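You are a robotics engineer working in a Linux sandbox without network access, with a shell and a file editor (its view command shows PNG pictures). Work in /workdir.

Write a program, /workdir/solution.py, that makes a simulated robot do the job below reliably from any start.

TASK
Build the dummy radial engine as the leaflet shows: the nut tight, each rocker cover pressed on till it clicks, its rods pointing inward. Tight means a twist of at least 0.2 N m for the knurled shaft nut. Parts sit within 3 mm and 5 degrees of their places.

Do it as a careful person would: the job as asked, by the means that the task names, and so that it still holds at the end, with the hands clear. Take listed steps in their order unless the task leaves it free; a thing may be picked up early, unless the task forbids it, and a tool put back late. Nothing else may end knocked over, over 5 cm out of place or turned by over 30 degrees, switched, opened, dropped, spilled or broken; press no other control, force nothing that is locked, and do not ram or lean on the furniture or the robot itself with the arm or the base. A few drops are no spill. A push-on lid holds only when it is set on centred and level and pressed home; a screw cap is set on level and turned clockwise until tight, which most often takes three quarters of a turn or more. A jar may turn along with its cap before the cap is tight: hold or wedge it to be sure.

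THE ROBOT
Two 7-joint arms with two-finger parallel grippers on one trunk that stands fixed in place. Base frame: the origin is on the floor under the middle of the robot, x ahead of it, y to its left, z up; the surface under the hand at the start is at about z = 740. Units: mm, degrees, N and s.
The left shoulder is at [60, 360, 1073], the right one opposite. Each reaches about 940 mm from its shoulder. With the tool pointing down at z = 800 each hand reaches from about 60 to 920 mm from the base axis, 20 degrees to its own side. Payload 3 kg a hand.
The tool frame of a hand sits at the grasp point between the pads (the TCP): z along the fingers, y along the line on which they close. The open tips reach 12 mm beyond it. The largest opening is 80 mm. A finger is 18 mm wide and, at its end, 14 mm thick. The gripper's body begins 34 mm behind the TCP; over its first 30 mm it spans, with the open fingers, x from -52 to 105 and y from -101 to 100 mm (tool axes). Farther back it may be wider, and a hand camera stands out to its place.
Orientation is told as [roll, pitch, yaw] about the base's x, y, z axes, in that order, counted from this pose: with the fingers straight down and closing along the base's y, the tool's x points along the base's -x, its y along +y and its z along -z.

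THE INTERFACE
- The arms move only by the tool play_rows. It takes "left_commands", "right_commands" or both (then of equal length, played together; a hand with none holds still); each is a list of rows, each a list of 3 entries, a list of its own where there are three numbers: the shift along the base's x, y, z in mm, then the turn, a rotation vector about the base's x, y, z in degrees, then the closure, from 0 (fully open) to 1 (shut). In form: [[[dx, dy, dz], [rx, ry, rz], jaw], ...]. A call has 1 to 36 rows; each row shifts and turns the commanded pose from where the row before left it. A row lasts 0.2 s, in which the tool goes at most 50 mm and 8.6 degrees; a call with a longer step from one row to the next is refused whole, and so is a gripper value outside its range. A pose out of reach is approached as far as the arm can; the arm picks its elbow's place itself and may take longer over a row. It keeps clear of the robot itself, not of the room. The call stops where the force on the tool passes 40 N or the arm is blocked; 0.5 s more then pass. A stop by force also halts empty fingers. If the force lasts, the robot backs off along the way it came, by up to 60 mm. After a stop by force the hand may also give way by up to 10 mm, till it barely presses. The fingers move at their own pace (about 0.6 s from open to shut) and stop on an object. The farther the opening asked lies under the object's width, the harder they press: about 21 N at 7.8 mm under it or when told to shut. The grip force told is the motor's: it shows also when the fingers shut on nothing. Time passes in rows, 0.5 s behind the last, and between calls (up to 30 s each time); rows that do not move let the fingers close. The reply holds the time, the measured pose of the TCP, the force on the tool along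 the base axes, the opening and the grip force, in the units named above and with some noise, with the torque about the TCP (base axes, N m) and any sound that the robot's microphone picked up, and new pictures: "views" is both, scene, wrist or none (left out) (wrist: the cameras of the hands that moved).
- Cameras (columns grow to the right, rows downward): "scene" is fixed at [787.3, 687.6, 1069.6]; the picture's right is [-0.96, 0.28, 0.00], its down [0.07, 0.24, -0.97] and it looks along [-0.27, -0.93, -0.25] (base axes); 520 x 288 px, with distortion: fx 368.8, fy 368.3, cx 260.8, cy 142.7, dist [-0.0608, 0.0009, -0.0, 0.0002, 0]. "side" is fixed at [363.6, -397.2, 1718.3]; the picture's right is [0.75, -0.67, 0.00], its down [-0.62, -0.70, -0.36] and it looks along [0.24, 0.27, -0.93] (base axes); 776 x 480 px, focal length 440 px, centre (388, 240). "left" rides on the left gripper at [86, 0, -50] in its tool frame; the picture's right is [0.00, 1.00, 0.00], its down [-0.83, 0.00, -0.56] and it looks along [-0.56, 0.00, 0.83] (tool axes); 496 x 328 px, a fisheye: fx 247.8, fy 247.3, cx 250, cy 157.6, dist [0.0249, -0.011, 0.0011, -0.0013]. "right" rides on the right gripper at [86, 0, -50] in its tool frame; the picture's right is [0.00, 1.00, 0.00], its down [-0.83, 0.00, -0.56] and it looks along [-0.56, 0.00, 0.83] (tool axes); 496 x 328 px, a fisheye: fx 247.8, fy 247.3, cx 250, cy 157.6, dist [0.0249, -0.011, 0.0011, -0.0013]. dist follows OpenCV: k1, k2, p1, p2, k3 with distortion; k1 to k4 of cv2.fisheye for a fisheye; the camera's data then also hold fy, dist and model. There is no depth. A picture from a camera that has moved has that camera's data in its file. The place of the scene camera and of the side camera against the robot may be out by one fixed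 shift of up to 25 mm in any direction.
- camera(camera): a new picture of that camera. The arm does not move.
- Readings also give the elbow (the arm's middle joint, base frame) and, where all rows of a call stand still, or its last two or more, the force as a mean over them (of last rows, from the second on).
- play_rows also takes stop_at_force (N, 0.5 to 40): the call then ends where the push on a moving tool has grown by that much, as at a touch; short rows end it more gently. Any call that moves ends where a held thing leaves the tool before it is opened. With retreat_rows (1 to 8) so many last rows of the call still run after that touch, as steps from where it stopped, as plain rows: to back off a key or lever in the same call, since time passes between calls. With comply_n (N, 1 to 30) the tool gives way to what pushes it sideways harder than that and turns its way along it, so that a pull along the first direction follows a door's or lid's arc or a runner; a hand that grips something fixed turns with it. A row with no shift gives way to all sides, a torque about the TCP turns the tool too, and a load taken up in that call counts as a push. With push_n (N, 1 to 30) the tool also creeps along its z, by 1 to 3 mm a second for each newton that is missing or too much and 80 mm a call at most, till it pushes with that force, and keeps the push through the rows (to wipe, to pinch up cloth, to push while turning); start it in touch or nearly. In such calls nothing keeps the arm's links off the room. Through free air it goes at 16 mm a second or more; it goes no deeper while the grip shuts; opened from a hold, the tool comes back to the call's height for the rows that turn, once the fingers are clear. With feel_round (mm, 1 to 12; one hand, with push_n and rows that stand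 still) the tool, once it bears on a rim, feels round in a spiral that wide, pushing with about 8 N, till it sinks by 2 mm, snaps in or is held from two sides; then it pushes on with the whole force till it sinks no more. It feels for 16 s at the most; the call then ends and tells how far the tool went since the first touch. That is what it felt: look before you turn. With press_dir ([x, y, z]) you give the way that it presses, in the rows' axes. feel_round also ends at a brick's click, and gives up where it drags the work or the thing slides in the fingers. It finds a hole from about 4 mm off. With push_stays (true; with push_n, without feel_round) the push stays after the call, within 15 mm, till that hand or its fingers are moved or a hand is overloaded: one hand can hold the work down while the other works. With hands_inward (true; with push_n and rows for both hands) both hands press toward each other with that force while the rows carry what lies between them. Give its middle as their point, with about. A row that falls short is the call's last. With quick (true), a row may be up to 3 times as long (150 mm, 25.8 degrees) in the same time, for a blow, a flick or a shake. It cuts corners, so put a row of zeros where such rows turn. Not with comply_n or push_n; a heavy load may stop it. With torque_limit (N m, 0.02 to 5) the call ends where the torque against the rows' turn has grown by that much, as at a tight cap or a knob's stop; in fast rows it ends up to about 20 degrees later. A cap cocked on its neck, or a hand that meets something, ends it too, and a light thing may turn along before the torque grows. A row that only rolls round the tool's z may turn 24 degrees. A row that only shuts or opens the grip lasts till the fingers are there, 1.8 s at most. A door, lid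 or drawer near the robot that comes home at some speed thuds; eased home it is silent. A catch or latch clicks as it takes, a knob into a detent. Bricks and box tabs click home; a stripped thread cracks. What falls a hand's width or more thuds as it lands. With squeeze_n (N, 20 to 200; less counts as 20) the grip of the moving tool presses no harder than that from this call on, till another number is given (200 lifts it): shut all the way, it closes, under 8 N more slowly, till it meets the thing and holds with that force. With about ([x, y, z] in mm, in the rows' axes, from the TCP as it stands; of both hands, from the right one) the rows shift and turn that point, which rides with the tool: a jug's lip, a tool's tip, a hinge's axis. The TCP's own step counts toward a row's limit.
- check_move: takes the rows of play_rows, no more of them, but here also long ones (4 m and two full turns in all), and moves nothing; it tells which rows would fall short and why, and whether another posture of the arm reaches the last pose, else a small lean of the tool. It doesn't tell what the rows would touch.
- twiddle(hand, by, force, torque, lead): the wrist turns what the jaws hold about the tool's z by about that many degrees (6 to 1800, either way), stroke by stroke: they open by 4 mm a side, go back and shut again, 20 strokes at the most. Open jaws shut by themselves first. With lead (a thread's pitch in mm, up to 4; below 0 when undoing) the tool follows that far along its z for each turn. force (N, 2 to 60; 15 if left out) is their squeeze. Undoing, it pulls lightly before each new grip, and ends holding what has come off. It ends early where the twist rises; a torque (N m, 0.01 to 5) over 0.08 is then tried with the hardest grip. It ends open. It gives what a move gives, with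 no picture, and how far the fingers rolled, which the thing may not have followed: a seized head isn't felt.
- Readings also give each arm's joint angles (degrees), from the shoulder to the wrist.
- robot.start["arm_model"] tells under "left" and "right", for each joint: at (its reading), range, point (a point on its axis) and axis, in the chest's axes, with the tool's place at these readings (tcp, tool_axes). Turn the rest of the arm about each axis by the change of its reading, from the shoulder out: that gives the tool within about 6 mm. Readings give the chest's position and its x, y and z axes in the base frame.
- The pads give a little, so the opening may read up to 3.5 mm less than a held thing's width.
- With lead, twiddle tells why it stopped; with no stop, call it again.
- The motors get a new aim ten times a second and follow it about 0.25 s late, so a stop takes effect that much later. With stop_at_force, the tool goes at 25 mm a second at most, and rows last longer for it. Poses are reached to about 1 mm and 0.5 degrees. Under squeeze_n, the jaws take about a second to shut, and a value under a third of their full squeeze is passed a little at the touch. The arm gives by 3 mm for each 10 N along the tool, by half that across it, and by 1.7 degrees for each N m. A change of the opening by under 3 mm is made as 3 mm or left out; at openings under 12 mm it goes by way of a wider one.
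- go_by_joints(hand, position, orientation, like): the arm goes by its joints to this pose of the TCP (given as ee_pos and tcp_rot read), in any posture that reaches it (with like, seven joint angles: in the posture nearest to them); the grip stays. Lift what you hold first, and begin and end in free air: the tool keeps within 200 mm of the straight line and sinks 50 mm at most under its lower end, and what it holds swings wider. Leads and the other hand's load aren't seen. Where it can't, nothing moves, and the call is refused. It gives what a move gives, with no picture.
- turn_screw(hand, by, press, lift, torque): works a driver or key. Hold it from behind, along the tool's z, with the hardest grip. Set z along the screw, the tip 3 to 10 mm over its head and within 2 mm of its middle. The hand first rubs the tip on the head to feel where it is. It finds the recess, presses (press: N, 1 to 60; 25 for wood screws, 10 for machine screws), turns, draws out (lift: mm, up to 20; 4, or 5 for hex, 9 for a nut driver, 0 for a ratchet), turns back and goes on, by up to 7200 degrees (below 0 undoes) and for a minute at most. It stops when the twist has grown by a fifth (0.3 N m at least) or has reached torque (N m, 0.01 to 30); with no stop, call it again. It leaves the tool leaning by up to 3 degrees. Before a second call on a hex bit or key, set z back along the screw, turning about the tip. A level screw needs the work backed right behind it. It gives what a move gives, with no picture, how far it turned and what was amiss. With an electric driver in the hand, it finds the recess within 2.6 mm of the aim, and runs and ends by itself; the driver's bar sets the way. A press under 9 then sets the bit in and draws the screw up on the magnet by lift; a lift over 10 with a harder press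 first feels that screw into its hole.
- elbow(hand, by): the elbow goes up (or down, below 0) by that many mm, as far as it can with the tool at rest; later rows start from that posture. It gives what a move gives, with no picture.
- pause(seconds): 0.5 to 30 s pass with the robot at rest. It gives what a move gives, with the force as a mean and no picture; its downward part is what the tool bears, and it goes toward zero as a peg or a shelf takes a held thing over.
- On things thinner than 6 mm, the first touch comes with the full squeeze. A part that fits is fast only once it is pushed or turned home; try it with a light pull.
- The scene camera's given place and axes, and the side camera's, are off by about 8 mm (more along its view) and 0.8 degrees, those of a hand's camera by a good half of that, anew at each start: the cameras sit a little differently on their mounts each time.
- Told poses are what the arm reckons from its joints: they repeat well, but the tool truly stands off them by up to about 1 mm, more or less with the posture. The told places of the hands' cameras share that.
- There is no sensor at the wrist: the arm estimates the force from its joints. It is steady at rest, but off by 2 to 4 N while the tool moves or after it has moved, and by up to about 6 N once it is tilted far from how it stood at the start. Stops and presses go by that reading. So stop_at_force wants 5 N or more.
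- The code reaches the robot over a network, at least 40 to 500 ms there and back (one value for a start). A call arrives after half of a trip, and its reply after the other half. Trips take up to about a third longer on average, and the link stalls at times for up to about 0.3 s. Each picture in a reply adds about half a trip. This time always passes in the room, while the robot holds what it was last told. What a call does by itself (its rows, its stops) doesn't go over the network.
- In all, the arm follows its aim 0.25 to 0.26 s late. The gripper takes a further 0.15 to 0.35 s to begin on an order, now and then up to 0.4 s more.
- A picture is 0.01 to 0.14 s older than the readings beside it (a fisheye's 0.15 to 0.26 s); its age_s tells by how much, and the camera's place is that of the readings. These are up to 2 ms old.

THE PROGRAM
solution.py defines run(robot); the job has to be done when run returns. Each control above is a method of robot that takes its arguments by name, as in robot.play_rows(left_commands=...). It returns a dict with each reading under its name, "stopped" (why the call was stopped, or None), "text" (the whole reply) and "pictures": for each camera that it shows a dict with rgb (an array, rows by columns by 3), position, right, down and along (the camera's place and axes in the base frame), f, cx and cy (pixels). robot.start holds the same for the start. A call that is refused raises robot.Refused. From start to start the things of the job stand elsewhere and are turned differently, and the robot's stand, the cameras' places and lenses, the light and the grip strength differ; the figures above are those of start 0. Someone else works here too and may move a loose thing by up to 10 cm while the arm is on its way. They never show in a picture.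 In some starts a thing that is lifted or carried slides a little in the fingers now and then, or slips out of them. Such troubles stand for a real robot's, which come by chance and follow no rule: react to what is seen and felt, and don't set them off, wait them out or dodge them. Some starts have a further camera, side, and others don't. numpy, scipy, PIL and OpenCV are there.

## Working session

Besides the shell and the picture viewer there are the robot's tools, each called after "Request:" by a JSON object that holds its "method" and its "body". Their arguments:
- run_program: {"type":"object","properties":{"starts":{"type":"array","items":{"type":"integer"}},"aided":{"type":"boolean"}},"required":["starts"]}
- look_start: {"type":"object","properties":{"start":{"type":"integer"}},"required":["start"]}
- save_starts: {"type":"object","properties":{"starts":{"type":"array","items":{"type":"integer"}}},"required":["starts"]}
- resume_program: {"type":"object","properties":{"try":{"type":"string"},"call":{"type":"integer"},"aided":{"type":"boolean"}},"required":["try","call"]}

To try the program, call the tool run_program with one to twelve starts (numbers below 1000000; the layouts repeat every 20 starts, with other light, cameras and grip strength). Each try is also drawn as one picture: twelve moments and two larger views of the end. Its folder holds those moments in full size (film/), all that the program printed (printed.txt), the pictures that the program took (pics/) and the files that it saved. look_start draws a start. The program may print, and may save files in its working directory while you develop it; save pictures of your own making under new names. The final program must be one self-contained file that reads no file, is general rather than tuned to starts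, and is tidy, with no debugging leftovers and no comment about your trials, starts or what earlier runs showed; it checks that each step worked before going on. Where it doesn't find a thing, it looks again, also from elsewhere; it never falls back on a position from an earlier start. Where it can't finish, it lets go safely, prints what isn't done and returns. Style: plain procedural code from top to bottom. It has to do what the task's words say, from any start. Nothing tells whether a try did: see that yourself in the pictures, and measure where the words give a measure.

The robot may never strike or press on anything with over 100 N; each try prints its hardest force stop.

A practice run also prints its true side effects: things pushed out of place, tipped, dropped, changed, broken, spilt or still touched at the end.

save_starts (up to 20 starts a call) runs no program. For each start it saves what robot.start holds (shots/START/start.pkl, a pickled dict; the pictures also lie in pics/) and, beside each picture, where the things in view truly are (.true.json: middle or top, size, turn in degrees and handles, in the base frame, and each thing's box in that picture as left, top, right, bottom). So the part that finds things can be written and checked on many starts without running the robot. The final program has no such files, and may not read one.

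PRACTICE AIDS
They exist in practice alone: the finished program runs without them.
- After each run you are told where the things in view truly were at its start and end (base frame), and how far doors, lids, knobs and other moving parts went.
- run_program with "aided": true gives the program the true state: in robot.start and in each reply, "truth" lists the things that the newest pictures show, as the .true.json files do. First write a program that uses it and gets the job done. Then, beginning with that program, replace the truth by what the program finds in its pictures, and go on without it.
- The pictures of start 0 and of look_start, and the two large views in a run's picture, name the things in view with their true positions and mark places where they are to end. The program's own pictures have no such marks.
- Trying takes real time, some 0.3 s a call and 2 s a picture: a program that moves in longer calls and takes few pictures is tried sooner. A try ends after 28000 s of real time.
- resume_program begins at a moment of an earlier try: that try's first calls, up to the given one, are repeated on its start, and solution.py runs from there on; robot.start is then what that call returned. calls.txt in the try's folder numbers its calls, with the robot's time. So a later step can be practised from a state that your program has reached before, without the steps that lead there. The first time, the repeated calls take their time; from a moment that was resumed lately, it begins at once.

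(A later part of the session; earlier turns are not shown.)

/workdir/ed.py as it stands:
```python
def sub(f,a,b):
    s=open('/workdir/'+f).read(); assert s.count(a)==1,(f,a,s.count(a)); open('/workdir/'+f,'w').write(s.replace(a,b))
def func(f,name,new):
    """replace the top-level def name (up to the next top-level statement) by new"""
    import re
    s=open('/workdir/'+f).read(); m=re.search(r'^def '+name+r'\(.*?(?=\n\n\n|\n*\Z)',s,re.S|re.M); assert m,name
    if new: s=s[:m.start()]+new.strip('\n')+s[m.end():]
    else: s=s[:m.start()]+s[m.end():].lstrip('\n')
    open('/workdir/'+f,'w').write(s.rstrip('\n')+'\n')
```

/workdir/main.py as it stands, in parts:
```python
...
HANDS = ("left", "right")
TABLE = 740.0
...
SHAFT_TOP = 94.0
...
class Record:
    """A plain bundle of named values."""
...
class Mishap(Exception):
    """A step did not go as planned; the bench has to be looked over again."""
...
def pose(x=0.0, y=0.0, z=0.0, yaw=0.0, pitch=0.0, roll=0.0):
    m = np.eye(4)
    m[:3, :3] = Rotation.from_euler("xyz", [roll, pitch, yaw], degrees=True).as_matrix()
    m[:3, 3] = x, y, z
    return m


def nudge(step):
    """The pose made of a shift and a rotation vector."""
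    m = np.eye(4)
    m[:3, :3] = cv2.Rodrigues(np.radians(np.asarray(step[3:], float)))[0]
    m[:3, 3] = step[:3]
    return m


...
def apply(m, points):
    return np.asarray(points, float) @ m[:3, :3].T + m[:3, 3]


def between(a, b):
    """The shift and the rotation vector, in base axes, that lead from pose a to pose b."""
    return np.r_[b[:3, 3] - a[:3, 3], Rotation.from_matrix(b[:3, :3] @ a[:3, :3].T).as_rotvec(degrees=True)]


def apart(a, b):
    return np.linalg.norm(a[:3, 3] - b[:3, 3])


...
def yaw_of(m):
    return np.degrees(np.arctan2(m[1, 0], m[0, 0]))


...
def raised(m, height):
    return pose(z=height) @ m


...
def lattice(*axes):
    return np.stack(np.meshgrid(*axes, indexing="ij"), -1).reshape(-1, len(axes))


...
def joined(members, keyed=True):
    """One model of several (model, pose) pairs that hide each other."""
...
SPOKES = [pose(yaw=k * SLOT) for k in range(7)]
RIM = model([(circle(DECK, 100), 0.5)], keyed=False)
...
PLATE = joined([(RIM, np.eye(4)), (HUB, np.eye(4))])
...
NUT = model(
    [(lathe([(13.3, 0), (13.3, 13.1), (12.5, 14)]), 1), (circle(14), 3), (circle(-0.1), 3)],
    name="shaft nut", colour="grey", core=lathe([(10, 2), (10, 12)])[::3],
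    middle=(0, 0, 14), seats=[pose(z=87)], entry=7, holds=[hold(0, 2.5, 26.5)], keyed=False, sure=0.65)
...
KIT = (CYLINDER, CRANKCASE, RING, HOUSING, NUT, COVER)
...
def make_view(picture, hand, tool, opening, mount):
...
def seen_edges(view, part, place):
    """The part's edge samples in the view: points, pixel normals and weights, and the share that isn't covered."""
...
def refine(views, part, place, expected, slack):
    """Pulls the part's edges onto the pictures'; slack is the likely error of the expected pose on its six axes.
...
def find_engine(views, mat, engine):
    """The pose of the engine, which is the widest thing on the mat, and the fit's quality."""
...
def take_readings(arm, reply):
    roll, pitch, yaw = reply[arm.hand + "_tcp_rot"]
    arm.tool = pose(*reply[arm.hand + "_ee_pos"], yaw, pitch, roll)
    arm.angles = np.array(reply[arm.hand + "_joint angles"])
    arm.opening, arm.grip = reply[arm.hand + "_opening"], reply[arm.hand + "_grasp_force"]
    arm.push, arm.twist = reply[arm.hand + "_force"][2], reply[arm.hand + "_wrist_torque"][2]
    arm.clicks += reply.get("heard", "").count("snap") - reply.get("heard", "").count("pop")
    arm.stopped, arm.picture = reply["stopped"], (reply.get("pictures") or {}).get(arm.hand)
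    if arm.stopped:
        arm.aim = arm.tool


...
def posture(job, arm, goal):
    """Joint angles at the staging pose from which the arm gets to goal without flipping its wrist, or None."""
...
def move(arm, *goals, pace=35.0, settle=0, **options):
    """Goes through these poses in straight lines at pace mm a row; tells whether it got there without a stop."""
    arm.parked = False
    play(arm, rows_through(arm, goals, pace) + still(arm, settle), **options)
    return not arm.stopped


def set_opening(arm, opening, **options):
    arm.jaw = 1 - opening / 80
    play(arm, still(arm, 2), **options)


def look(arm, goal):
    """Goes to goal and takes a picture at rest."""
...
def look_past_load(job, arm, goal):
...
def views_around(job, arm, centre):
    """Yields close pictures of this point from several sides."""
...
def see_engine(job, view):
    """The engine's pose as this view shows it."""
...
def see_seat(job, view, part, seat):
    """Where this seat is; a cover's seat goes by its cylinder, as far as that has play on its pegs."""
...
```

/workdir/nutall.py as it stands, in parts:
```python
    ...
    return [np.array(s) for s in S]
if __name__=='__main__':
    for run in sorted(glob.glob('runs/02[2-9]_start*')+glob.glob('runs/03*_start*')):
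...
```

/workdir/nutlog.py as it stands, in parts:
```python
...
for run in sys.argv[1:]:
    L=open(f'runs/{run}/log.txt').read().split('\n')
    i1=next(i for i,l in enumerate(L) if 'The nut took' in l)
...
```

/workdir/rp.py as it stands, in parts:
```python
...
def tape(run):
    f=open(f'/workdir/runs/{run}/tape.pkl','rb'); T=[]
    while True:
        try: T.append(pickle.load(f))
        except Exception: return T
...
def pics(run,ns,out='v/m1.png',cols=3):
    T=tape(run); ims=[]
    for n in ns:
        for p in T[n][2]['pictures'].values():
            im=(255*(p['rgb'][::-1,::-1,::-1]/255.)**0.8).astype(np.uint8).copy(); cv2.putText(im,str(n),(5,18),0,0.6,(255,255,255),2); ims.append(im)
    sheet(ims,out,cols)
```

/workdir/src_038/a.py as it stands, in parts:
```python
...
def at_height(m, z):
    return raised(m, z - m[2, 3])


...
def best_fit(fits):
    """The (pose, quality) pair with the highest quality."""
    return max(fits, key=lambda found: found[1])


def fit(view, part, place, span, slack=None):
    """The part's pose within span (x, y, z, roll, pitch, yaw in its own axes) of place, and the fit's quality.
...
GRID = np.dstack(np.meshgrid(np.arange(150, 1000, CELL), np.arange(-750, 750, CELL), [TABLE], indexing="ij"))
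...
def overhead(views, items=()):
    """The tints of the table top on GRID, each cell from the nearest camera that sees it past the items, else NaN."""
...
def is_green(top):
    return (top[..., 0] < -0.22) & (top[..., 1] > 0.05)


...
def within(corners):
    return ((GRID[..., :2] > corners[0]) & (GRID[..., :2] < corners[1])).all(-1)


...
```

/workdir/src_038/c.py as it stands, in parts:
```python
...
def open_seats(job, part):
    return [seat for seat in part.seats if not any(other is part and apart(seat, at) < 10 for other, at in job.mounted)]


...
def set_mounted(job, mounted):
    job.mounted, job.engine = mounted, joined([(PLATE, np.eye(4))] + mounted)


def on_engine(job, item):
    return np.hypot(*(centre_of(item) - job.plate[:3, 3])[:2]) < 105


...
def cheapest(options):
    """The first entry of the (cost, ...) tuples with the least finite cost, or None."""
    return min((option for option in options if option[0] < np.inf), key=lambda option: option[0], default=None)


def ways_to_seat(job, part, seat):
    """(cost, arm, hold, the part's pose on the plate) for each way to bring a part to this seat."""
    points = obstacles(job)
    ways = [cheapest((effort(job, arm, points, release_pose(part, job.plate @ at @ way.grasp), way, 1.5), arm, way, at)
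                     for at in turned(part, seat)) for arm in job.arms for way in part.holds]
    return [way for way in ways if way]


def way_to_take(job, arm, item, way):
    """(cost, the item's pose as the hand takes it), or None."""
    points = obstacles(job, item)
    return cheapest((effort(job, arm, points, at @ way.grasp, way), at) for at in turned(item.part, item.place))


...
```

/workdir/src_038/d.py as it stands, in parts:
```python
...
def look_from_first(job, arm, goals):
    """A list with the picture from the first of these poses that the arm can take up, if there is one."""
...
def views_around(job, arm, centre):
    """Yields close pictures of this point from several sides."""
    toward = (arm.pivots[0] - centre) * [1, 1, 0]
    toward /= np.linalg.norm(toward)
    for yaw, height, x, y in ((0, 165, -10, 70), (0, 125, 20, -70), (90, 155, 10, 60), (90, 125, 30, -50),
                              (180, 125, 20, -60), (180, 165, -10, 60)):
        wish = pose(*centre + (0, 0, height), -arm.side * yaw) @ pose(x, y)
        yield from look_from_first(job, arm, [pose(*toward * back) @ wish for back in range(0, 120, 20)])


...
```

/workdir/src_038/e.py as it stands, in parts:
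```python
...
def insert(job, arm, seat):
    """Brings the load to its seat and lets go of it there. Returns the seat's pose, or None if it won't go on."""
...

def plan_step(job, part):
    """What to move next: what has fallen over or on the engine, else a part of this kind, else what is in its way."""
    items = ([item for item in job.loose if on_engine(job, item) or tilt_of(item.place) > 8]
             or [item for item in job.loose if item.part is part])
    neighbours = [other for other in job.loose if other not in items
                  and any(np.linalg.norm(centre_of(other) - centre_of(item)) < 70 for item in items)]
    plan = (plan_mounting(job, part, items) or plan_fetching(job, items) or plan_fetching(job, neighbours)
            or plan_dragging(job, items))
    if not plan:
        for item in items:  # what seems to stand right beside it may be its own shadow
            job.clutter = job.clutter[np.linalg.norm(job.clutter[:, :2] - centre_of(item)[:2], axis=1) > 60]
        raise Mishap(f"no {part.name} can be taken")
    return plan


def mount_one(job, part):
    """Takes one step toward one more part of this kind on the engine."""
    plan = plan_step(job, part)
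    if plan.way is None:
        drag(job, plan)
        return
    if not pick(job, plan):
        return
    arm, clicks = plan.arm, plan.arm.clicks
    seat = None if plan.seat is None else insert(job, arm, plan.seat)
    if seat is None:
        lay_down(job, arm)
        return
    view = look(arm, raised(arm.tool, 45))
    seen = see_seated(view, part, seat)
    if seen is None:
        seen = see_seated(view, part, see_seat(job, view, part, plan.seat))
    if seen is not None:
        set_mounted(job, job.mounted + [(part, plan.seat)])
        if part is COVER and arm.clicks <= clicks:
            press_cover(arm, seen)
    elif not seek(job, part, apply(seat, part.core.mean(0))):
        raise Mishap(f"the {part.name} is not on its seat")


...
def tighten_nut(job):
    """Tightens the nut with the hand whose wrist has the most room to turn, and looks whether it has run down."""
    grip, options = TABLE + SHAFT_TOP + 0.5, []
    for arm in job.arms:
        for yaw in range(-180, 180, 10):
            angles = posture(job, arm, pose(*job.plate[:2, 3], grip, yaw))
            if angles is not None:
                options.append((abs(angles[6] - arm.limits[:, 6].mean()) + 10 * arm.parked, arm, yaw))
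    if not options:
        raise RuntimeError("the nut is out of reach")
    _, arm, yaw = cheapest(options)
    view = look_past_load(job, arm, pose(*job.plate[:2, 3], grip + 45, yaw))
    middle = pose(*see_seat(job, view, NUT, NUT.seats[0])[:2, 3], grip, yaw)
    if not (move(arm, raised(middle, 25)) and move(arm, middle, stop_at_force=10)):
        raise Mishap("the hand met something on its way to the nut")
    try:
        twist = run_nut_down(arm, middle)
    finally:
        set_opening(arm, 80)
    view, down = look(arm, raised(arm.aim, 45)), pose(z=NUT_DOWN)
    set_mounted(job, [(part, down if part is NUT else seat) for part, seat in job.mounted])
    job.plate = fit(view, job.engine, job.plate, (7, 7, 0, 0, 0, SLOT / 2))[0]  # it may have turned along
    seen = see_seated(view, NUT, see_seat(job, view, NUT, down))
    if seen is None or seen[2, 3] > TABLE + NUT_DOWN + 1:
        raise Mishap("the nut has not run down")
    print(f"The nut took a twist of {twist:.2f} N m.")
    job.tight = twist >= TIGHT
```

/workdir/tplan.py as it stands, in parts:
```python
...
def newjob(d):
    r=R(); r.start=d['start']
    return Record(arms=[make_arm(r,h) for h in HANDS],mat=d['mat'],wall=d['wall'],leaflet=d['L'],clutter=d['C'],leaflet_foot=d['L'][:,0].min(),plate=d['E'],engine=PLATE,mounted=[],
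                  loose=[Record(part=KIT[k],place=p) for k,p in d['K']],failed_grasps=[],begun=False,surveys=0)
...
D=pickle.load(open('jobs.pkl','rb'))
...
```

```bash
cd /workdir; export OMP_NUM_THREADS=1 OPENBLAS_NUM_THREADS=1; cat ed.py; sed -n 712,732p runs/038_start174/log.txt | cut -c1-330
cat > /tmp/e1.py <<'EOF'
from ed import *
sub('src/c.py','''def way_to_take(job, arm, item, way):''','''def seats_in_reach(job, part, plate):
    """Whether the hands get to all open seats of this kind with the engine there, and a little nearer the leaflet."""
    supposed = Record(**{**vars(job), "plate": pose(5) @ plate})
    seats = sorted(open_seats(job, part), key=lambda seat: -(plate @ seat)[0, 3])
    return all(ways_to_seat(supposed, part, seat) for seat in seats)


def better_place(job, part):
    """A place for the engine, near by and best clear of the loose parts, that brings its seats in reach; or None."""
    loose = np.vstack([job.leaflet] + [apply(item.place, item.part.cloud) for item in job.loose])[:, :2]
    places = [pose(*pose(yaw=bearing)[:2, 0] * distance) @ job.plate
              for distance, bearing in lattice((25, 45), (180, 150, 210, 120, 240, 90, 270, 45, 315, 0))]
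    places.sort(key=lambda plate: np.linalg.norm(loose - plate[:2, 3], axis=1).min(initial=999) < 103)
    return next((plate for plate in places if seats_in_reach(job, part, plate)), None)


def way_to_take(job, arm, item, way):''')
sub('src/e.py','''def plan_step(job, part):''','''def straddle_shaft(job):
    """Sets the open fingers round the shaft's top, by the wrist with the most room to turn; returns arm and pose."""
    grip, options = TABLE + SHAFT_TOP + 0.5, []
    for arm in job.arms:
        for yaw in range(-180, 180, 10):
            angles = posture(job, arm, pose(*job.plate[:2, 3], grip, yaw))
            if angles is not None:
                options.append((abs(angles[6] - arm.limits[:, 6].mean()) + 10 * arm.parked, arm, yaw))
    if not options:
        raise RuntimeError("the shaft is out of reach")
    _, arm, yaw = cheapest(options)
    view = look_past_load(job, arm, pose(*job.plate[:2, 3], grip + 45, yaw))
    middle = pose(*see_seat(job, view, NUT, NUT.seats[0])[:2, 3], grip, yaw)
    if not (move(arm, raised(middle, 25)) and move(arm, middle, stop_at_force=10)):
        raise Mishap("the hand met something on its way to the shaft")
    return arm, middle


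def slide_engine(job, plate):
    """Takes the engine by its shaft, or the nut on that, and slides it over the mat to this place."""
    arm, middle = straddle_shaft(job)
    shift = pose(*between(job.plate, plate)[:3])
    set_opening(arm, 0)
    move(arm, raised(middle, 2), shift @ raised(middle, 2), shift @ middle, pace=3, stop_at_force=25)
    set_opening(arm, 80)
    job.plate = shift @ job.plate
    see_engine(job, look(arm, raised(arm.aim, 45)))


def plan_step(job, part):''')
sub('src/e.py','''    """Takes one step toward one more part of this kind on the engine."""
''','''    """Takes one step toward one more part of this kind on the engine."""
    if not (any(on_engine(job, item) for item in job.loose) or seats_in_reach(job, part, job.plate)):
        plate = better_place(job, part)
        if plate is not None:
            slide_engine(job, plate)
''')
s=open('src/e.py').read()
a=s.index('    """Tightens the nut with the hand whose'); b=s.index('    try:\n        twist = run_nut_down')
s=s[:a]+'    """Tightens the nut and looks whether it has run down."""\n    arm, middle = straddle_shaft(job)\n'+s[b:]
open('src/e.py','w').write(s)
EOF
cp -r src src_038b; python3 /tmp/e1.py; python3 -c "import off"; awk 'length>120' src/*.py
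cat > /tmp/t1.py <<'EOF'
import sys; sys.path.insert(0,'/workdir')
from tplan import *
def one(s):
    job=newjob(D[s]); out=f'{s} plate {job.plate[:2,3].round()} foot {job.leaflet_foot:.0f} '
    t=time.time()
    for part in KIT:
        ok=seats_in_reach(job,part,job.plate); out+=f' {part.name[:3]}:{int(ok)}'
        if not ok:
            p=better_place(job,part); out+=str(None if p is None else between(job.plate,p)[:2].round())
        set_mounted(job,job.mounted+[(part,pose(z=80) if part is NUT else seat) for seat in part.seats])
        job.loose=[i for i in job.loose if i.part is not part]
    return out+f' {time.time()-t:.1f}s'
with Pool(2) as p:
    for o in p.imap(one,range(20)): print(o,flush=True)
EOF
python3 /tmp/t1.py
```

```text
def sub(f,a,b):
    s=open('/workdir/'+f).read(); assert s.count(a)==1,(f,a,s.count(a)); open('/workdir/'+f,'w').write(s.replace(a,b))
def func(f,name,new):
    """replace the top-level def name (up to the next top-level statement) by new"""
    import re
    s=open('/workdir/'+f).read(); m=re.search(r'^def '+name+r'\(.*?(?=\n\n\n|\n*\Z)',s,re.S|re.M); assert m,name
    if new: s=s[:m.start()]+new.strip('\n')+s[m.end():]
    else: s=s[:m.start()]+s[m.end():].lstrip('\n')
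    open('/workdir/'+f,'w').write(s.rstrip('\n')+'\n')
#484 1074.9 r2 [526.0, 57.6, 753.3] [0.0, 0.2, 179.6] op 29.1 35.2 F [0.5, 0.6, 1.3] T 0.13  
   carry 125.0
#485 1077.4 r5 [526.2, 57.2, 864.9] [0.0, 0.2, 179.6] op 29.1 36.0 F [0.3, 0.1, -0.8] T -0.04  
#486 1080.4 rJ [420.0, -214.6, 865.2] [0.1, 0.0, 69.8] op 29.1 36.3 F [0.9, 1.5, -0.5] T 0.16   [24, -2, -2, 158, 0, 24, -48]
#487 1082.0 r4 [409.2, -214.5, 865.0] [0.1, 0.0, 69.9] op 29.1 36.2 F [1.1, 0.8, 0.8] T -0.07 PIC 
   fit rocker cover q 0.80 [ 0.49 -0.67  0.37 -0.05 -0.15 -0.24] at [ 408.38 -214.72  851.37] -110.3
   fit rocker cover q 0.75 [ 0.6  -0.67  0.55 -0.02  0.72 -0.28] at [ 408.34 -214.83  851.55] -110.4
   fit engine q 0.66 [-1.12  1.15  0.01 -0.01 -0.27 -0.14] at [ 438.07 -133.79  740.01] 95.5
   fit cylinder q 0.79 [ 0.24  0.04 -0.   -0.   -0.    0.12] at [ 407.92 -215.74  760.  ] -110.1
#488 1085.0 r3 [408.7, -215.7, 830.2] [0.0, 0.0, 69.9] op 29.1 36.4 F [0.1, -1.3, 0.4] T -0.07  
#489 1088.2 r12 [409.3, -215.2, 801.8] [-0.1, 0.0, 69.9] op 29.1 35.4 F [-2.8, -2.8, 16.3] T -0.03  
#490 1089.7 r14 [409.3, -215.0, 797.1] [0.1, 0.1, 71.0] op 29.1 35.6 F [-1.0, -0.4, 1.0] T 0.1  STOP stopped in row 4 (right hand): the force on the tool passed its limit at 40 N (the readings are from after the stop); the commanded pose is now the measured one heard: snap
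ENTER rocker cover True height -0.8 err [0.6  0.66 0.89]
#491 1091.3 r2 [409.3, -215.0, 797.1] [0.1, 0.1, 71.0] op 44.1 0.0 F [0.4, 0.1, 0.4] T 0.03  
#492 1093.1 r5 [409.5, -215.1, 842.3] [0.1, 0.1, 71.0] op 44.1 0.1 F [-0.1, -1.1, -0.4] T 0.09 PIC 
   fit rocker cover q 0.91 [-0.55  1.02 -0.63 -0.14 -0.09  1.42] at [ 409.08 -215.69  783.67] -108.7
   fit rocker cover q 0.88 [-0.79  0.99 -5.03 -0.46 -0.68  1.59] at [ 409.13 -215.46  783.27] -108.5
   SEATED rocker cover [-0.55  1.02 -0.63 -0.14 -0.09  1.42]
MOUNTED 17
PLAN rocker cover right hold [-0. 20. 50.] cost 13 w 16/30 tilt 0 from [ 377.5  -511.38  740.  ] -37 RELAY
#493 1095.6 r4 [420.2, -214.9, 914.9] [0.2, 0.1, 71.0] op 44.1 0.0 F [-0.1, 0.5, -0.3] T 0.1  
0 plate [ 628. -131.] foot 771  cyl:1 cra:1 ign:1 gea:1 sha:1 roc:1 2.9s
1 plate [587. -84.] foot 736  cyl:1 cra:1 ign:1 gea:1 sha:1 roc:1 2.8s
2 plate [632. -85.] foot 811  cyl:1 cra:1 ign:1 gea:1 sha:1 roc:1 2.7s
3 plate [ 613. -132.] foot 773  cyl:1 cra:1 ign:1 gea:1 sha:1 roc:1 2.9s
4 plate [480. -91.] foot 700  cyl:1 cra:1 ign:1 gea:1 sha:1 roc:1 2.8s
5 plate [560. -81.] foot 710  cyl:1 cra:1 ign:1 gea:1 sha:1 roc:1 2.6s
6 plate [492. -70.] foot 723  cyl:1 cra:1 ign:1 gea:1 sha:1 roc:1 2.8s
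7 plate [ 511. -139.] foot 672  cyl:1 cra:1 ign:1 gea:1 sha:1 roc:1 3.0s
8 plate [650. -94.] foot 765  cyl:1 cra:1 ign:1 gea:1 sha:1 roc:1 3.1s
9 plate [ 525. -126.] foot 692  cyl:1 cra:1 ign:1 gea:1 sha:1 roc:1 3.1s
10 plate [660. -79.] foot 801  cyl:1 cra:1 ign:1 gea:1 sha:1 roc:1 2.8s
11 plate [ 438. -140.] foot 657  cyl:1 cra:1 ign:1 gea:1 sha:1 roc:1 3.1s
12 plate [ 519. -126.] foot 658  cyl:1 cra:1 ign:1 gea:1 sha:1 roc:1 2.9s
13 plate [494. -80.] foot 668  cyl:1 cra:1 ign:1 gea:1 sha:1 roc:1 3.3s
14 plate [ 436. -135.] foot 637  cyl:1 cra:1 ign:1 gea:1 sha:1 roc:1 3.0s
15 plate [442. -79.] foot 680  cyl:1 cra:1 ign:1 gea:1 sha:1 roc:1 3.1s
16 plate [ 408. -181.] foot 627  cyl:1 cra:1 ign:1 gea:1 sha:1 roc:1 3.1s
17 plate [538. -91.] foot 676  cyl:1 cra:1 ign:1 gea:1 sha:1 roc:1 3.2s
18 plate [450. -79.] foot 719  cyl:1 cra:1 ign:1 gea:1 sha:1 roc:1 2.9s
19 plate [559. -89.] foot 716  cyl:1 cra:1 ign:1 gea:1 sha:1 roc:1 3.0s
```

```bash
cd /workdir; export OMP_NUM_THREADS=1 OPENBLAS_NUM_THREADS=1
cat > /tmp/t2.py <<'EOF'
import sys; sys.path.insert(0,'/workdir')
from tplan import *
def one(s):
    job=newjob(D[s%20]); rng=np.random.default_rng(s)
    pts=np.vstack([job.leaflet[job.leaflet[:,2]<TABLE+20]]+[apply(i.place,i.part.cloud) for i in job.loose])[:,:2]
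    for _ in range(500):
        a=rng.uniform(0,2*np.pi); r=rng.uniform(50,100); p=pose(r*np.cos(a),r*np.sin(a))@job.plate@pose(yaw=rng.uniform(-180,180))
        if np.linalg.norm(pts-p[:2,3],axis=1).min()>102: break
    else: return f'{s} no move'
    job.plate=p
    out=f'{s} plate {job.plate[:2,3].round()} foot {job.leaflet_foot:.0f} mat {job.mat[:,0].round()}'
    main.look_past_load=lambda job,arm,goal:goal
    out+=str([len(list(views_around(job,a,job.plate[:3,3]))) for a in job.arms])
    t=time.time()
    for part in KIT:
        ok=seats_in_reach(job,part,job.plate)
        if not ok:
            p=better_place(job,part); out+=f' {part.name[:3]}:'+str(None if p is None else between(job.plate,p)[:2].round())
            if p is not None: job.plate=p
        set_mounted(job,job.mounted+[(part,pose(z=80) if part is NUT else seat) for seat in part.seats])
        job.loose=[i for i in job.loose if i.part is not part]
    return out+f' {time.time()-t:.1f}s'
with Pool(2) as p:
    for o in p.imap(one,range(60)): print(o,flush=True)
EOF
python3 /tmp/t2.py
```

```text
0 plate [ 660. -171.] foot 771 mat [382. 736.][6, 6] 3.1s
1 plate [532. -68.] foot 736 mat [376. 744.][6, 6] 2.8s
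2 plate [699. -41.] foot 811 mat [432. 784.][6, 6] cyl:[-25.   0.] 2.8s
3 plate [ 666. -100.] foot 773 mat [374. 738.][6, 6] cyl:[-25.   0.] 2.6s
4 plate [550. -52.] foot 700 mat [332. 688.][6, 6] 2.6s
5 plate [548. -30.] foot 710 mat [326. 684.][6, 6] 2.5s
6 plate [427. -86.] foot 723 mat [326. 684.][6, 6] 2.7s
7 plate [ 584. -123.] foot 672 mat [332. 684.][6, 6] cyl:[-25.   0.] 3.0s
8 plate [706. -98.] foot 765 mat [428. 784.][6, 6] cyl:[-45.   0.] 3.0s
9 plate [ 569. -173.] foot 692 mat [326. 682.][6, 6] 3.0s
10 plate [718. -95.] foot 801 mat [432. 782.][6, 6] cyl:[-25.   0.] 2.8s
11 plate [ 494. -129.] foot 657 mat [278. 634.][6, 6] 2.8s
12 plate [548. -65.] foot 658 mat [282. 638.][6, 6] 2.5s
13 plate [558. -86.] foot 668 mat [278. 632.][6, 6] cyl:[-25.   0.] 3.0s
14 plate [ 374. -138.] foot 637 mat [278. 630.][6, 6] 2.8s
15 plate [517. -57.] foot 680 mat [278. 634.][6, 6] 2.7s
16 plate [ 342. -210.] foot 627 mat [278. 640.][6, 3] cyl:[ 0. 45.] 6.8s
17 plate [465. -56.] foot 676 mat [326. 682.][6, 6] 2.7s
18 plate [535. -65.] foot 719 mat [330. 686.][6, 6] 2.7s
19 plate [619. -65.] foot 716 mat [330. 686.][6, 6] 2.8s
20 plate [670. -77.] foot 771 mat [382. 736.][6, 6] cyl:[-25.   0.] 2.6s
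21 plate [537. -59.] foot 736 mat [376. 744.][6, 6] 2.8s
22 plate [653. -35.] foot 811 mat [432. 784.][6, 6] 2.5s
23 plate [676. -78.] foot 773 mat [374. 738.][6, 6] cyl:[-25.   0.] 2.8s
24 plate [401. -94.] foot 700 mat [332. 688.][6, 6] 2.6s
25 plate [586. -39.] foot 710 mat [326. 684.][6, 6] 2.7s
26 plate [430. -67.] foot 723 mat [326. 684.][6, 6] 2.6s
27 plate [ 570. -136.] foot 672 mat [332. 684.][6, 6] cyl:[-25.   0.] 3.2s
28 plate [702. -84.] foot 765 mat [428. 784.][6, 6] cyl:[-25.   0.] 3.1s
29 plate [ 597. -103.] foot 692 mat [326. 682.][6, 6] cyl:[-25.   0.] 3.1s
30 plate [635. -30.] foot 801 mat [432. 782.][6, 6] 2.8s
31 plate [ 481. -170.] foot 657 mat [278. 634.][6, 6] 3.2s
32 plate [561. -59.] foot 658 mat [282. 638.][6, 6] cyl:[-22. -12.] 2.9s
33 plate [ 558. -109.] foot 668 mat [278. 632.][6, 6] cyl:[-25.   0.] 3.1s
34 plate [ 529. -133.] foot 637 mat [278. 630.][6, 6] cyl:[-25.   0.] 2.9s
35 plate [494. -97.] foot 680 mat [278. 634.][6, 6] 2.7s
36 plate [ 316. -202.] foot 627 mat [278. 640.][6, 3] cyl:None roc:[-12.  22.] 13.8s
37 plate [586. -62.] foot 676 mat [326. 682.][6, 6] cyl:[-25.   0.] 2.7s
38 plate [387. -74.] foot 719 mat [330. 686.][6, 6] 2.9s
39 plate [594. -39.] foot 716 mat [330. 686.][6, 6] 2.8s
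40 plate [ 621. -186.] foot 771 mat [382. 736.][6, 6] 3.1s
41 plate [507. -90.] foot 736 mat [376. 744.][6, 6] 2.8s
42 plate [688. -69.] foot 811 mat [432. 784.][6, 6] 3.0s
43 plate [ 679. -130.] foot 773 mat [374. 738.][6, 6] cyl:[-25.   0.] 2.8s
44 plate [ 537. -102.] foot 700 mat [332. 688.][6, 6] 2.6s
45 plate [ 588. -151.] foot 710 mat [326. 684.][6, 6] 2.7s
46 plate [ 536. -100.] foot 723 mat [326. 684.][6, 6] 2.6s
47 plate [ 559. -174.] foot 672 mat [332. 684.][6, 6] cyl:[-22.  12.] 2.7s
48 plate [ 701. -110.] foot 765 mat [428. 784.][6, 6] cyl:[-25.   0.] 3.0s
49 plate [ 599. -100.] foot 692 mat [326. 682.][6, 6] cyl:[-25.   0.] 2.6s
50 plate [721. -89.] foot 801 mat [432. 782.][6, 6] cyl:[-25.   0.] 3.0s
51 plate [ 499. -163.] foot 657 mat [278. 634.][6, 6] 2.9s
52 plate [559. -89.] foot 658 mat [282. 638.][6, 6] cyl:[-25.   0.] 3.0s
53 plate [ 544. -103.] foot 668 mat [278. 632.][6, 6] cyl:[-25.   0.] 3.1s
54 plate [ 388. -161.] foot 637 mat [278. 630.][6, 6] 3.3s
55 plate [375. -75.] foot 680 mat [278. 634.][6, 6] 2.8s
56 plate [ 355. -223.] foot 627 mat [278. 640.][6, 4] cyl:[-12.  22.] roc:[-22.  12.] 5.6s
57 plate [460. -54.] foot 676 mat [326. 682.][6, 6] 2.9s
58 plate [ 518. -114.] foot 719 mat [330. 686.][6, 6] 2.9s
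59 plate [ 624. -117.] foot 716 mat [330. 686.][6, 6] 2.9s
```

```bash
cd /workdir; export OMP_NUM_THREADS=1 OPENBLAS_NUM_THREADS=1
cat > /tmp/e2.py <<'EOF'
from ed import *
sub('src/d.py','''        yield from look_from_first(job, arm, [pose(*toward * back) @ wish for back in range(0, 120, 20)])''',
'''        yield from look_from_first(job, arm, [pose(*toward * back) @ wish for back in backs])''')
sub('src/d.py','''    toward /= np.linalg.norm(toward)
''','''    toward, backs = toward / np.linalg.norm(toward), (0, 20, 40, 60, 80, 100, -20, -40, -60)
''')
sub('src/c.py','lattice((25, 45), (180,','lattice((25, 45, 70), (180,')
EOF
python3 /tmp/e2.py; python3 -c "import off"
cat > /tmp/t3.py <<'EOF'
import sys,re; sys.path.insert(0,'/workdir')
from rp import *
import glob
def cases(run):
    L=open(f'runs/{run}/log.txt').read().split('\n'); T=tape(run); mounts=[]; out=[]; pics=[]; mounted=[]; seat=None; mat=None
    for l in L:
        if l.startswith('MOUNT '): mounts.append(nudge(np.array(re.findall(r'-?\d+\.?\d*',l.split(']')[0]),float)))
        if l.startswith('ROOM'): mat=np.array(re.findall(r'-?\d+\.?\d*',l.split(']')[0]),float).reshape(2,2)
        if l.startswith('#') and 'PIC' in l: pics.append(int(l.split()[0][1:]))
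        m=re.match(r'PLAN (.*?) (left|right) .* seat (-?\d+)',l)
        if m:
            part=[p for p in KIT if p.name==m[1]][0]; seat=(part,part.seats[int(m[3])%7] if part.keyed else part.seats[0])
        if l.startswith('MOUNTED') and int(l.split()[1])==len(mounted)+1: mounted.append(seat)
        if l.startswith('ENGINE') and len(mounts)>=2 and mounted:
            vs=[]
            for n in pics[-8:]:
                r=T[n][2]; h=list(r['pictures'])[0]; ro,pi,ya=r[h+'_tcp_rot']
                vs.append(make_view(r['pictures'][h],h,pose(*r[h+'_ee_pos'],ya,pi,ro),r[h+'_opening'],mounts[-2:][HANDS.index(h)]))
            out.append((run,l,vs,mat,list(mounted)))
    return out
if __name__=='__main__':
  for run in sys.argv[1:]:
    for run,l,vs,mat,mounted in cases(run):
        eng=joined([(PLATE,np.eye(4))]+mounted); t=time.time()
        p,q=find_engine(vs,mat,eng); t1=time.time()-t; t=time.time()
        vv=sorted(vs,key=lambda view: -seen_edges(view, RIM, p)[3] / apart(view.camera, p))[:3]
        qs=[refine(vv,eng,p@s,p@s,np.array([2,2,2,0,0,2.]))[1] for s in SPOKES]
        print(run,len(mounted),l[:34],'now',round(yaw_of(p)),np.round(qs,3),'%.1f %.1f'%(t1,time.time()-t),flush=True)
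EOF
for r in runs/02[5-9]_* runs/03*; do c=$(grep -c "^ENGINE" $r/log.txt 2>/dev/null); [ "${c:-0}" -gt 1 ] && echo -n "$(basename $r) "; done > /tmp/rl; cat /tmp/rl; echo
(python3 /tmp/t3.py 038_start173 & python3 /tmp/t3.py $(cat /tmp/rl | tr ' ' '\n' | grep -v 173 | head -14); wait) 2>&1 | cut -c1-200
```

```text
025_start120 025_start122 025_start136 026_start123 026_start125 026_start127 026_start128 026_start130 026_start132 027_start134 027_start135 027_start137 027_start138 027_start139 028_start131 028_start144 030_start146 030_start147 030_start148 030_start149 030_start150 031_start151 031_start154 031_start155 031_start157 038_start171 038_start173 038_start174 038_start176 038_start178 
038_start173 6 ENGINE [ 555.75 -129.95] 4 0.62619 now 4 [0.57 0.49 0.5  0.49 0.49 0.48 0.48] 7.9 6.0
025_start120 11 ENGINE [ 628.94 -131.89] 90 0.6727 now 142 [0.5  0.5  0.5  0.5  0.5  0.51 0.5 ] 13.1 9.0
038_start173 6 ENGINE [ 555.93 -129.67] 4 0.63014 now 4 [0.56 0.48 0.49 0.49 0.49 0.49 0.48] 7.9 6.2
038_start173 6 ENGINE [ 556.34 -129.23] 4 0.71478 now 4 [0.61 0.5  0.51 0.51 0.52 0.5  0.5 ] 8.0 5.9
025_start120 11 ENGINE [ 631.27 -131.73] 118 0.718 now 118 [0.45 0.44 0.44 0.44 0.44 0.44 0.44] 13.9 9.4
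025_start122 1 ENGINE [631.26 -83.05] 97 0.796177 now 97 [0.66 0.78 0.54 0.51 0.52 0.53 0.61] 1.1 0.8
038_start173 6 ENGINE [ 555.47 -129.79] -98 0.660 now -98 [0.58 0.59 0.68 0.59 0.59 0.6  0.6 ] 7.4 5.2
038_start173 6 ENGINE [ 557.41 -130.88] 4 0.64951 now 4 [0.58 0.5  0.5  0.51 0.5  0.5  0.51] 7.2 5.6
025_start136 17 ENGINE [ 480.51 -222.72] -17 0.625 now -68 [0.49 0.49 0.54 0.5  0.51 0.51 0.51] 17.9 11.0
038_start173 6 ENGINE [ 555.99 -129.92] 4 0.64025 now 4 [0.56 0.49 0.49 0.49 0.49 0.49 0.48] 7.0 5.4
026_start123 3 ENGINE [ 607.68 -132.71] 146 0.716 now 146 [0.71 0.56 0.41 0.26 0.27 0.42 0.57] 2.7 2.0
026_start123 9 ENGINE [ 607.43 -133.01] -163 0.64 now -163 [0.64 0.64 0.64 0.64 0.64 0.64 0.64] 10.5 7.2
026_start125 11 ENGINE [563.11 -87.25] 0 0.6608753 now 51 [0.55 0.55 0.55 0.55 0.55 0.55 0.55] 11.1 7.5
026_start127 1 ENGINE [ 509.37 -134.33] 51 0.8147 now 51 [0.74 0.53 0.52 0.5  0.52 0.55 0.56] 0.9 0.7
026_start128 4 ENGINE [650.57 -91.07] 53 0.667455 now 53 [0.65 0.5  0.36 0.27 0.24 0.35 0.49] 3.6 2.7
026_start128 4 ENGINE [649.51 -91.95] 53 0.655736 now 53 [0.64 0.52 0.4  0.28 0.26 0.39 0.49] 3.6 2.8
026_start128 17 ENGINE [650.81 -91.56] 52 0.659032 now 52 [0.56 0.51 0.52 0.53 0.52 0.5  0.49] 17.4 11.2
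026_start130 12 ENGINE [661.23 -82.7 ] -50 0.67201 now -50 [0.45 0.43 0.41 0.42 0.43 0.42 0.43] 12.5 8.7
026_start132 7 ENGINE [ 516.95 -125.61] 50 0.6400 now 50 [0.61 0.61 0.61 0.61 0.61 0.61 0.61] 8.7 6.1
027_start134 2 ENGINE [ 440.05 -135.4 ] 48 0.7788 now 48 [0.63 0.47 0.3  0.29 0.31 0.33 0.47] 1.6 1.3
027_start134 5 ENGINE [ 439.73 -135.71] 48 0.6443 now 48 [0.55 0.45 0.34 0.35 0.34 0.33 0.43] 5.1 3.8
027_start134 7 ENGINE [ 440.43 -135.76] -3 0.6232 now -3 [0.55 0.54 0.54 0.54 0.54 0.54 0.55] 8.8 6.6
027_start134 10 ENGINE [ 440.28 -135.6 ] 48 0.7066 now 48 [0.6  0.59 0.6  0.59 0.6  0.6  0.59] 11.0 7.6
027_start134 11 ENGINE [ 440.47 -135.89] -4 0.6984 now -4 [0.57 0.57 0.57 0.57 0.57 0.57 0.57] 11.1 8.1
027_start137 9 ENGINE [541.91 -83.72] -145 0.6944 now -145 [0.59 0.59 0.6  0.59 0.59 0.59 0.59] 10.1 7.2
027_start138 15 ENGINE [450.07 -82.13] 1 0.6689123 now 1 [0.58 0.54 0.48 0.42 0.42 0.48 0.53] 15.8 10.4
027_start139 1 ENGINE [556.8  -87.41] 6 0.7524298 now 6 [0.54 0.51 0.51 0.53 0.5  0.54 0.71] 0.9 0.7
027_start139 5 ENGINE [557.21 -88.04] 6 0.5871742 now 6 [0.57 0.44 0.26 0.39 0.46 0.33 0.46] 5.0 3.8
027_start139 6 ENGINE [557.4  -86.95] 6 0.6189480 now 6 [0.56 0.48 0.47 0.38 0.57 0.45 0.45] 6.6 4.9
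027_start139 6 ENGINE [557.55 -85.75] 6 0.6181885 now 6 [0.56 0.47 0.47 0.37 0.58 0.44 0.43] 7.1 4.9
027_start139 6 ENGINE [557.33 -86.08] 6 0.6087333 now -148 [0.61 0.49 0.51 0.59 0.51 0.51 0.45] 6.7 4.9
027_start139 6 ENGINE [557.41 -87.74] 6 0.5794616 now -148 [0.55 0.45 0.44 0.56 0.45 0.47 0.39] 6.7 5.1
027_start139 6 ENGINE [557.44 -85.82] 6 0.6054372 now -148 [0.57 0.45 0.46 0.55 0.48 0.47 0.38] 6.9 5.0
027_start139 6 ENGINE [557.57 -86.94] 6 0.5982765 now 6 [0.55 0.46 0.46 0.36 0.57 0.44 0.43] 6.8 4.9
```

```bash
cd /workdir; for r in 025_start122 027_start139 025_start136; do echo $r; grep -n "^ENGINE\|^MOUNT \|^SAY\|^PLAN cyl\|^MOUNTED" runs/$r/log.txt | cut -c1-130 | head -24; done
```

```text
025_start122
1:MOUNTED 0
27:ENGINE [628.32 -83.77] 148 0.7820423346349018
52:MOUNT [ 3.46  4.69  6.24 -0.5  -0.12 -0.06] [631.83 -83.5 ] 148.5 misfit 0.39
78:MOUNT [ 0.28  4.67 -7.86  0.   -0.07 -0.09] [631.6  -83.47] 148.5 misfit 0.33
80:PLAN cylinder right hold 0 cost 0 w 28/42 tilt 0 from [484.4  -53.62 740.  ] -2 seat -2
103:MOUNTED 1
104:PLAN cylinder right hold 0 cost 0 w 28/42 tilt 0 from [478.88 111.17 740.  ] 17 seat -3
109:SAY Looking again: a cylinder is not where it was
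129:ENGINE [631.26 -83.05] 97 0.7961775520728295
161:MOUNTED 0
198:MOUNTED 1
200:PLAN cylinder right hold 0 cost 0 w 28/42 tilt 0 from [502.31  28.88 740.  ] 17 seat -2
222:MOUNTED 2
223:PLAN cylinder right hold 0 cost 0 w 28/42 tilt 0 from [574.08  73.07 740.  ] 16 seat 0
246:MOUNTED 3
247:PLAN cylinder right hold 0 cost 0 w 28/42 tilt 0 from [506.05 188.33 740.  ] 3 seat -3
270:MOUNTED 4
271:PLAN cylinder right hold 0 cost 0 w 28/42 tilt 0 from [617.28 214.81 740.  ] 2 seat 1
294:MOUNTED 5
295:PLAN cylinder right hold 0 cost 0 w 28/42 tilt 0 from [713.84 118.11 740.  ] 34 seat 3
318:MOUNTED 6
319:PLAN cylinder right hold 1 cost 3 w 28/42 tilt 0 from [495.56 288.74 740.  ] -17 seat 2
342:MOUNTED 7
368:MOUNTED 8
027_start139
1:MOUNTED 0
27:ENGINE [559.98 -87.26] -96 0.830814880332255
52:MOUNT [ 3.06 -2.78 -4.5  -0.47 -0.3   0.15] [558.15 -85.81] -96.8 misfit 0.37
78:MOUNT [ 1.62 -1.17  2.89  0.14  0.07  0.  ] [557.57 -86.79] -96.8 misfit 0.36
80:PLAN cylinder right hold 0 cost 0 w 28/42 tilt 0 from [397.1   27.16 740.  ] 4 seat 3
89:SAY Looking again: the fingers did not close well on a cylinder
109:ENGINE [557.48 -85.42] -45 0.8336749612396773
132:MOUNTED 0
152:PLAN cylinder right hold 0 cost 0 w 28/42 tilt 0 from [450.25 -22.94 740.  ] 4 seat 1
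175:MOUNTED 1
176:PLAN cylinder right hold 0 cost 0 w 28/42 tilt 0 from [537.7  134.01 740.  ] 7 seat 2
186:SAY Looking again: the cylinder slipped out of the fingers
206:ENGINE [556.8  -87.41] 6 0.7524298988974712
238:MOUNTED 0
276:MOUNTED 1
313:PLAN cylinder right hold [  0. -20.  60.] cost 53 w 68/80 tilt 135 from [532.68  80.73 767.16] -20 RELAY
349:PLAN cylinder left hold 0 cost 0 w 28/42 tilt 0 from [506.09 122.92 740.  ] -142 seat 1
372:MOUNTED 2
373:PLAN cylinder left hold 0 cost 0 w 28/42 tilt 0 from [530.11 248.06 740.  ] 28 seat -1
396:MOUNTED 3
397:PLAN cylinder left hold 0 cost 0 w 28/42 tilt 0 from [416.32 133.6  740.  ] -4 seat 2
420:MOUNTED 4
421:PLAN cylinder left hold 0 cost 0 w 28/42 tilt 0 from [425.68 200.55 740.  ] 8 seat -2
444:MOUNTED 5
025_start136
1:MOUNTED 0
27:ENGINE [ 401.4 -177.9] 76 0.854298245017853
36:SAY Looking again: the plate is not where it was
55:ENGINE [ 480.16 -214.22] 24 0.8492339381832893
80:MOUNT [-1.43  0.18  8.21 -0.16  0.09 -0.28] [ 476.95 -212.9 ] 24.1 misfit 0.38
106:MOUNT [ 0.32 -0.79 -9.04 -0.06 -0.21 -0.21] [ 477.5  -213.68] 24.0 misfit 0.39
108:PLAN cylinder left hold 0 cost 0 w 28/42 tilt 0 from [474.3   30.68 740.  ] 9 seat 1
133:MOUNTED 1
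134:PLAN cylinder left hold 0 cost 0 w 28/42 tilt 0 from [476.61 -44.99 740.  ] -3 seat 0
157:MOUNTED 2
158:PLAN cylinder left hold 0 cost 0 w 28/42 tilt 0 from [349.82 155.38 740.  ] -2 seat -1
181:MOUNTED 3
182:PLAN cylinder left hold 0 cost 0 w 28/42 tilt 0 from [371.92  80.97 740.  ] -14 seat -2
205:MOUNTED 4
206:PLAN cylinder left hold 0 cost 0 w 28/42 tilt 0 from [372.14  21.52 740.  ] -11 seat 2
230:MOUNTED 5
231:PLAN cylinder right hold 0 cost 0 w 28/42 tilt 0 from [362.89 -37.12 740.  ] -8 seat -3
255:MOUNTED 6
256:PLAN cylinder right hold 5 cost 5 w 28/42 tilt 0 from [511.72 136.   740.  ] -18 seat 3
282:MOUNTED 7
307:MOUNTED 8
331:MOUNTED 9
356:MOUNTED 10
380:MOUNTED 11
```

```bash
cd /workdir; export OMP_NUM_THREADS=1 OPENBLAS_NUM_THREADS=1
cat > /tmp/e3.py <<'EOF'
from ed import *
func('src/a.py','find_engine','''
def find_engine(views, mat, engine):
    """The pose of the engine, which is the widest thing on the mat, and the fit's quality.

    One view gives its place; which of the seven seats is which is settled by three views together.
    """
    top, slack = overhead(views), np.array([2, 2, 2, 0, 0, 2])
    covered = within(mat) & np.isfinite(top[..., 0]) & ~is_green(top)
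    width = cv2.distanceTransform(covered.astype(np.uint8), cv2.DIST_L2, 5)
    seed = pose(*GRID[np.unravel_index(width.argmax(), width.shape)])
    views = sorted(views, key=lambda view: -seen_edges(view, RIM, seed)[3] / apart(view.camera, seed))[:3]
    rims = [fit(view, RIM, seed, (30, 30, 18, 0, 0, 0))[0] for view in views[:2]]
    place, quality = best_fit(fit(view, engine, rim, (3, 3, 0, 0, 0, 180), slack) for view, rim in zip(views, rims))
    turns = [at_height(place, TABLE) @ spoke for spoke in SPOKES]
    return max(turns, key=lambda turn: refine(views, engine, turn, turn, slack)[1]), quality
''')
EOF
python3 /tmp/e3.py; python3 -c "import off"; awk 'length>120' src/*.py; python3 /tmp/t3.py 025_start122 | cut -c1-200; python3 mk.py
```

```text
025_start122 1 ENGINE [631.26 -83.05] 97 0.796177 now 148 [0.78 0.54 0.51 0.52 0.53 0.61 0.66] 1.8 0.7
```

Request:
{"method": "run_program", "body": {"starts": [173,180]}}

```text
start 173: the program ran to its end; ended at 875 s after 466 calls; force stops 0; side effects: none; picture: runs/039_start173/film.png
truly, at the start (base frame, mm): engine backplate middle [496.0, -79.0, 787.0], turned -86.0 degrees; finned cylinder middle [334.0, -49.0, 755.0], turned 10.0 degrees; finned cylinder middle [429.0, 70.0, 755.0], turned -1.0 degrees; finned cylinder middle [335.0, 52.0, 755.0], turned 8.0 degrees; finned cylinder middle [518.0, 66.0, 755.0], turned -13.0 degrees; finned cylinder middle [434.0, 139.0, 755.0], turned -2.0 degrees; finned cylinder middle [418.0, 198.0, 755.0], turned -4.0 degrees; finned cylinder middle [347.0, 304.0, 755.0], turned 10.0 degrees; crankcase front middle [671.0, 242.0, 754.0], turned -124.0 degrees; ignition ring middle [535.0, -388.0, 744.0], turned -71.0 degrees; gear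 housing middle [543.0, 150.0, 752.0], turned -41.0 degrees; rocker cover middle [333.0, -150.0, 746.0], turned -16.0 degrees; rocker cover middle [537.0, -271.0, 746.0], turned 15.0 degrees; rocker cover middle [335.0, -216.0, 746.0], turned -17.0 degrees; rocker cover middle [435.0, -226.0, 746.0], turned 2.0 degrees; rocker cover middle [387.0, -283.0, 746.0], turned -19.0 degrees
truly, at the end (base frame, mm): engine backplate middle [495.0, -78.0, 787.0], turned -100.0 degrees; finned cylinder middle [557.0, -89.0, 775.0], turned -9.0 degrees; finned cylinder middle [492.0, -15.0, 775.0], turned 93.0 degrees; finned cylinder middle [543.0, -36.0, 775.0], turned 41.0 degrees; finned cylinder middle [434.0, -95.0, 775.0], turned -164.0 degrees; finned cylinder middle [444.0, -41.0, 775.0], turned 144.0 degrees; finned cylinder middle [525.0, -134.0, 775.0], turned -61.0 degrees; finned cylinder middle [471.0, -136.0, 775.0], turned -113.0 degrees; crankcase front middle [495.0, -77.0, 782.0], turned 114.0 degrees; ignition ring middle [495.0, -77.0, 786.0], turned -132.0 degrees; gear housing middle [495.0, -77.0, 808.0], turned -105.0 degrees; rocker cover middle [528.0, -138.0, 790.0], turned -63.0 degrees; rocker cover middle [469.0, -141.0, 790.0], turned -114.0 degrees; rocker cover middle [547.0, -33.0, 790.0], turned 41.0 degrees; rocker cover middle [429.0, -97.0, 790.0], turned -164.0 degrees; rocker cover middle [492.0, -9.0, 790.0], turned 93.0 degrees
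#351 The nut took a twist of 0.45 N m.
#466 The engine is built.

start 180: the program ran to its end; ended at 1064 s after 465 calls; force stops 0; side effects: none; picture: runs/039_start180/film.png
truly, at the start (base frame, mm): engine backplate middle [628.0, -132.0, 787.0], turned -88.0 degrees; finned cylinder middle [462.0, -94.0, 755.0], turned 29.0 degrees; finned cylinder middle [545.0, 14.0, 755.0], turned 9.0 degrees; finned cylinder middle [405.0, -21.0, 755.0], turned 4.0 degrees; finned cylinder middle [680.0, 66.0, 755.0], turned 38.0 degrees; finned cylinder middle [439.0, 104.0, 755.0], turned -25.0 degrees; finned cylinder middle [556.0, 73.0, 755.0], turned -1.0 degrees; finned cylinder middle [438.0, 189.0, 755.0], turned 33.0 degrees; crankcase front middle [820.0, 111.0, 754.0], turned -86.0 degrees; ignition ring middle [708.0, -403.0, 744.0], turned -173.0 degrees; gear housing middle [709.0, 182.0, 752.0], turned -98.0 degrees; rocker cover middle [401.0, -198.0, 746.0], turned -16.0 degrees; rocker cover middle [683.0, -298.0, 746.0], turned -9.0 degrees; rocker cover middle [516.0, -281.0, 746.0], turned 20.0 degrees; rocker cover middle [603.0, -329.0, 746.0], turned 3.0 degrees; rocker cover middle [416.0, -290.0, 746.0], turned 0.0 degrees
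truly, at the end (base frame, mm): engine backplate middle [626.0, -132.0, 787.0], turned -93.0 degrees; finned cylinder middle [668.0, -84.0, 775.0], turned 49.0 degrees; finned cylinder middle [572.0, -102.0, 775.0], turned 151.0 degrees; finned cylinder middle [690.0, -135.0, 775.0], turned -4.0 degrees; finned cylinder middle [610.0, -192.0, 775.0], turned -105.0 degrees; finned cylinder middle [663.0, -182.0, 775.0], turned -54.0 degrees; finned cylinder middle [569.0, -156.0, 775.0], turned -156.0 degrees; finned cylinder middle [615.0, -70.0, 775.0], turned 99.0 degrees; crankcase front middle [627.0, -131.0, 782.0], turned 14.0 degrees; ignition ring middle [627.0, -130.0, 786.0], turned -88.0 degrees; gear housing middle [627.0, -131.0, 808.0], turned -1.0 degrees; rocker cover middle [695.0, -135.0, 790.0], turned -4.0 degrees; rocker cover middle [567.0, -99.0, 790.0], turned 152.0 degrees; rocker cover middle [615.0, -64.0, 790.0], turned 100.0 degrees; rocker cover middle [608.0, -197.0, 790.0], turned -106.0 degrees; rocker cover middle [672.0, -80.0, 790.0], turned 48.0 degrees
#360 The nut took a twist of 0.43 N m.
#465 The engine is built.
```

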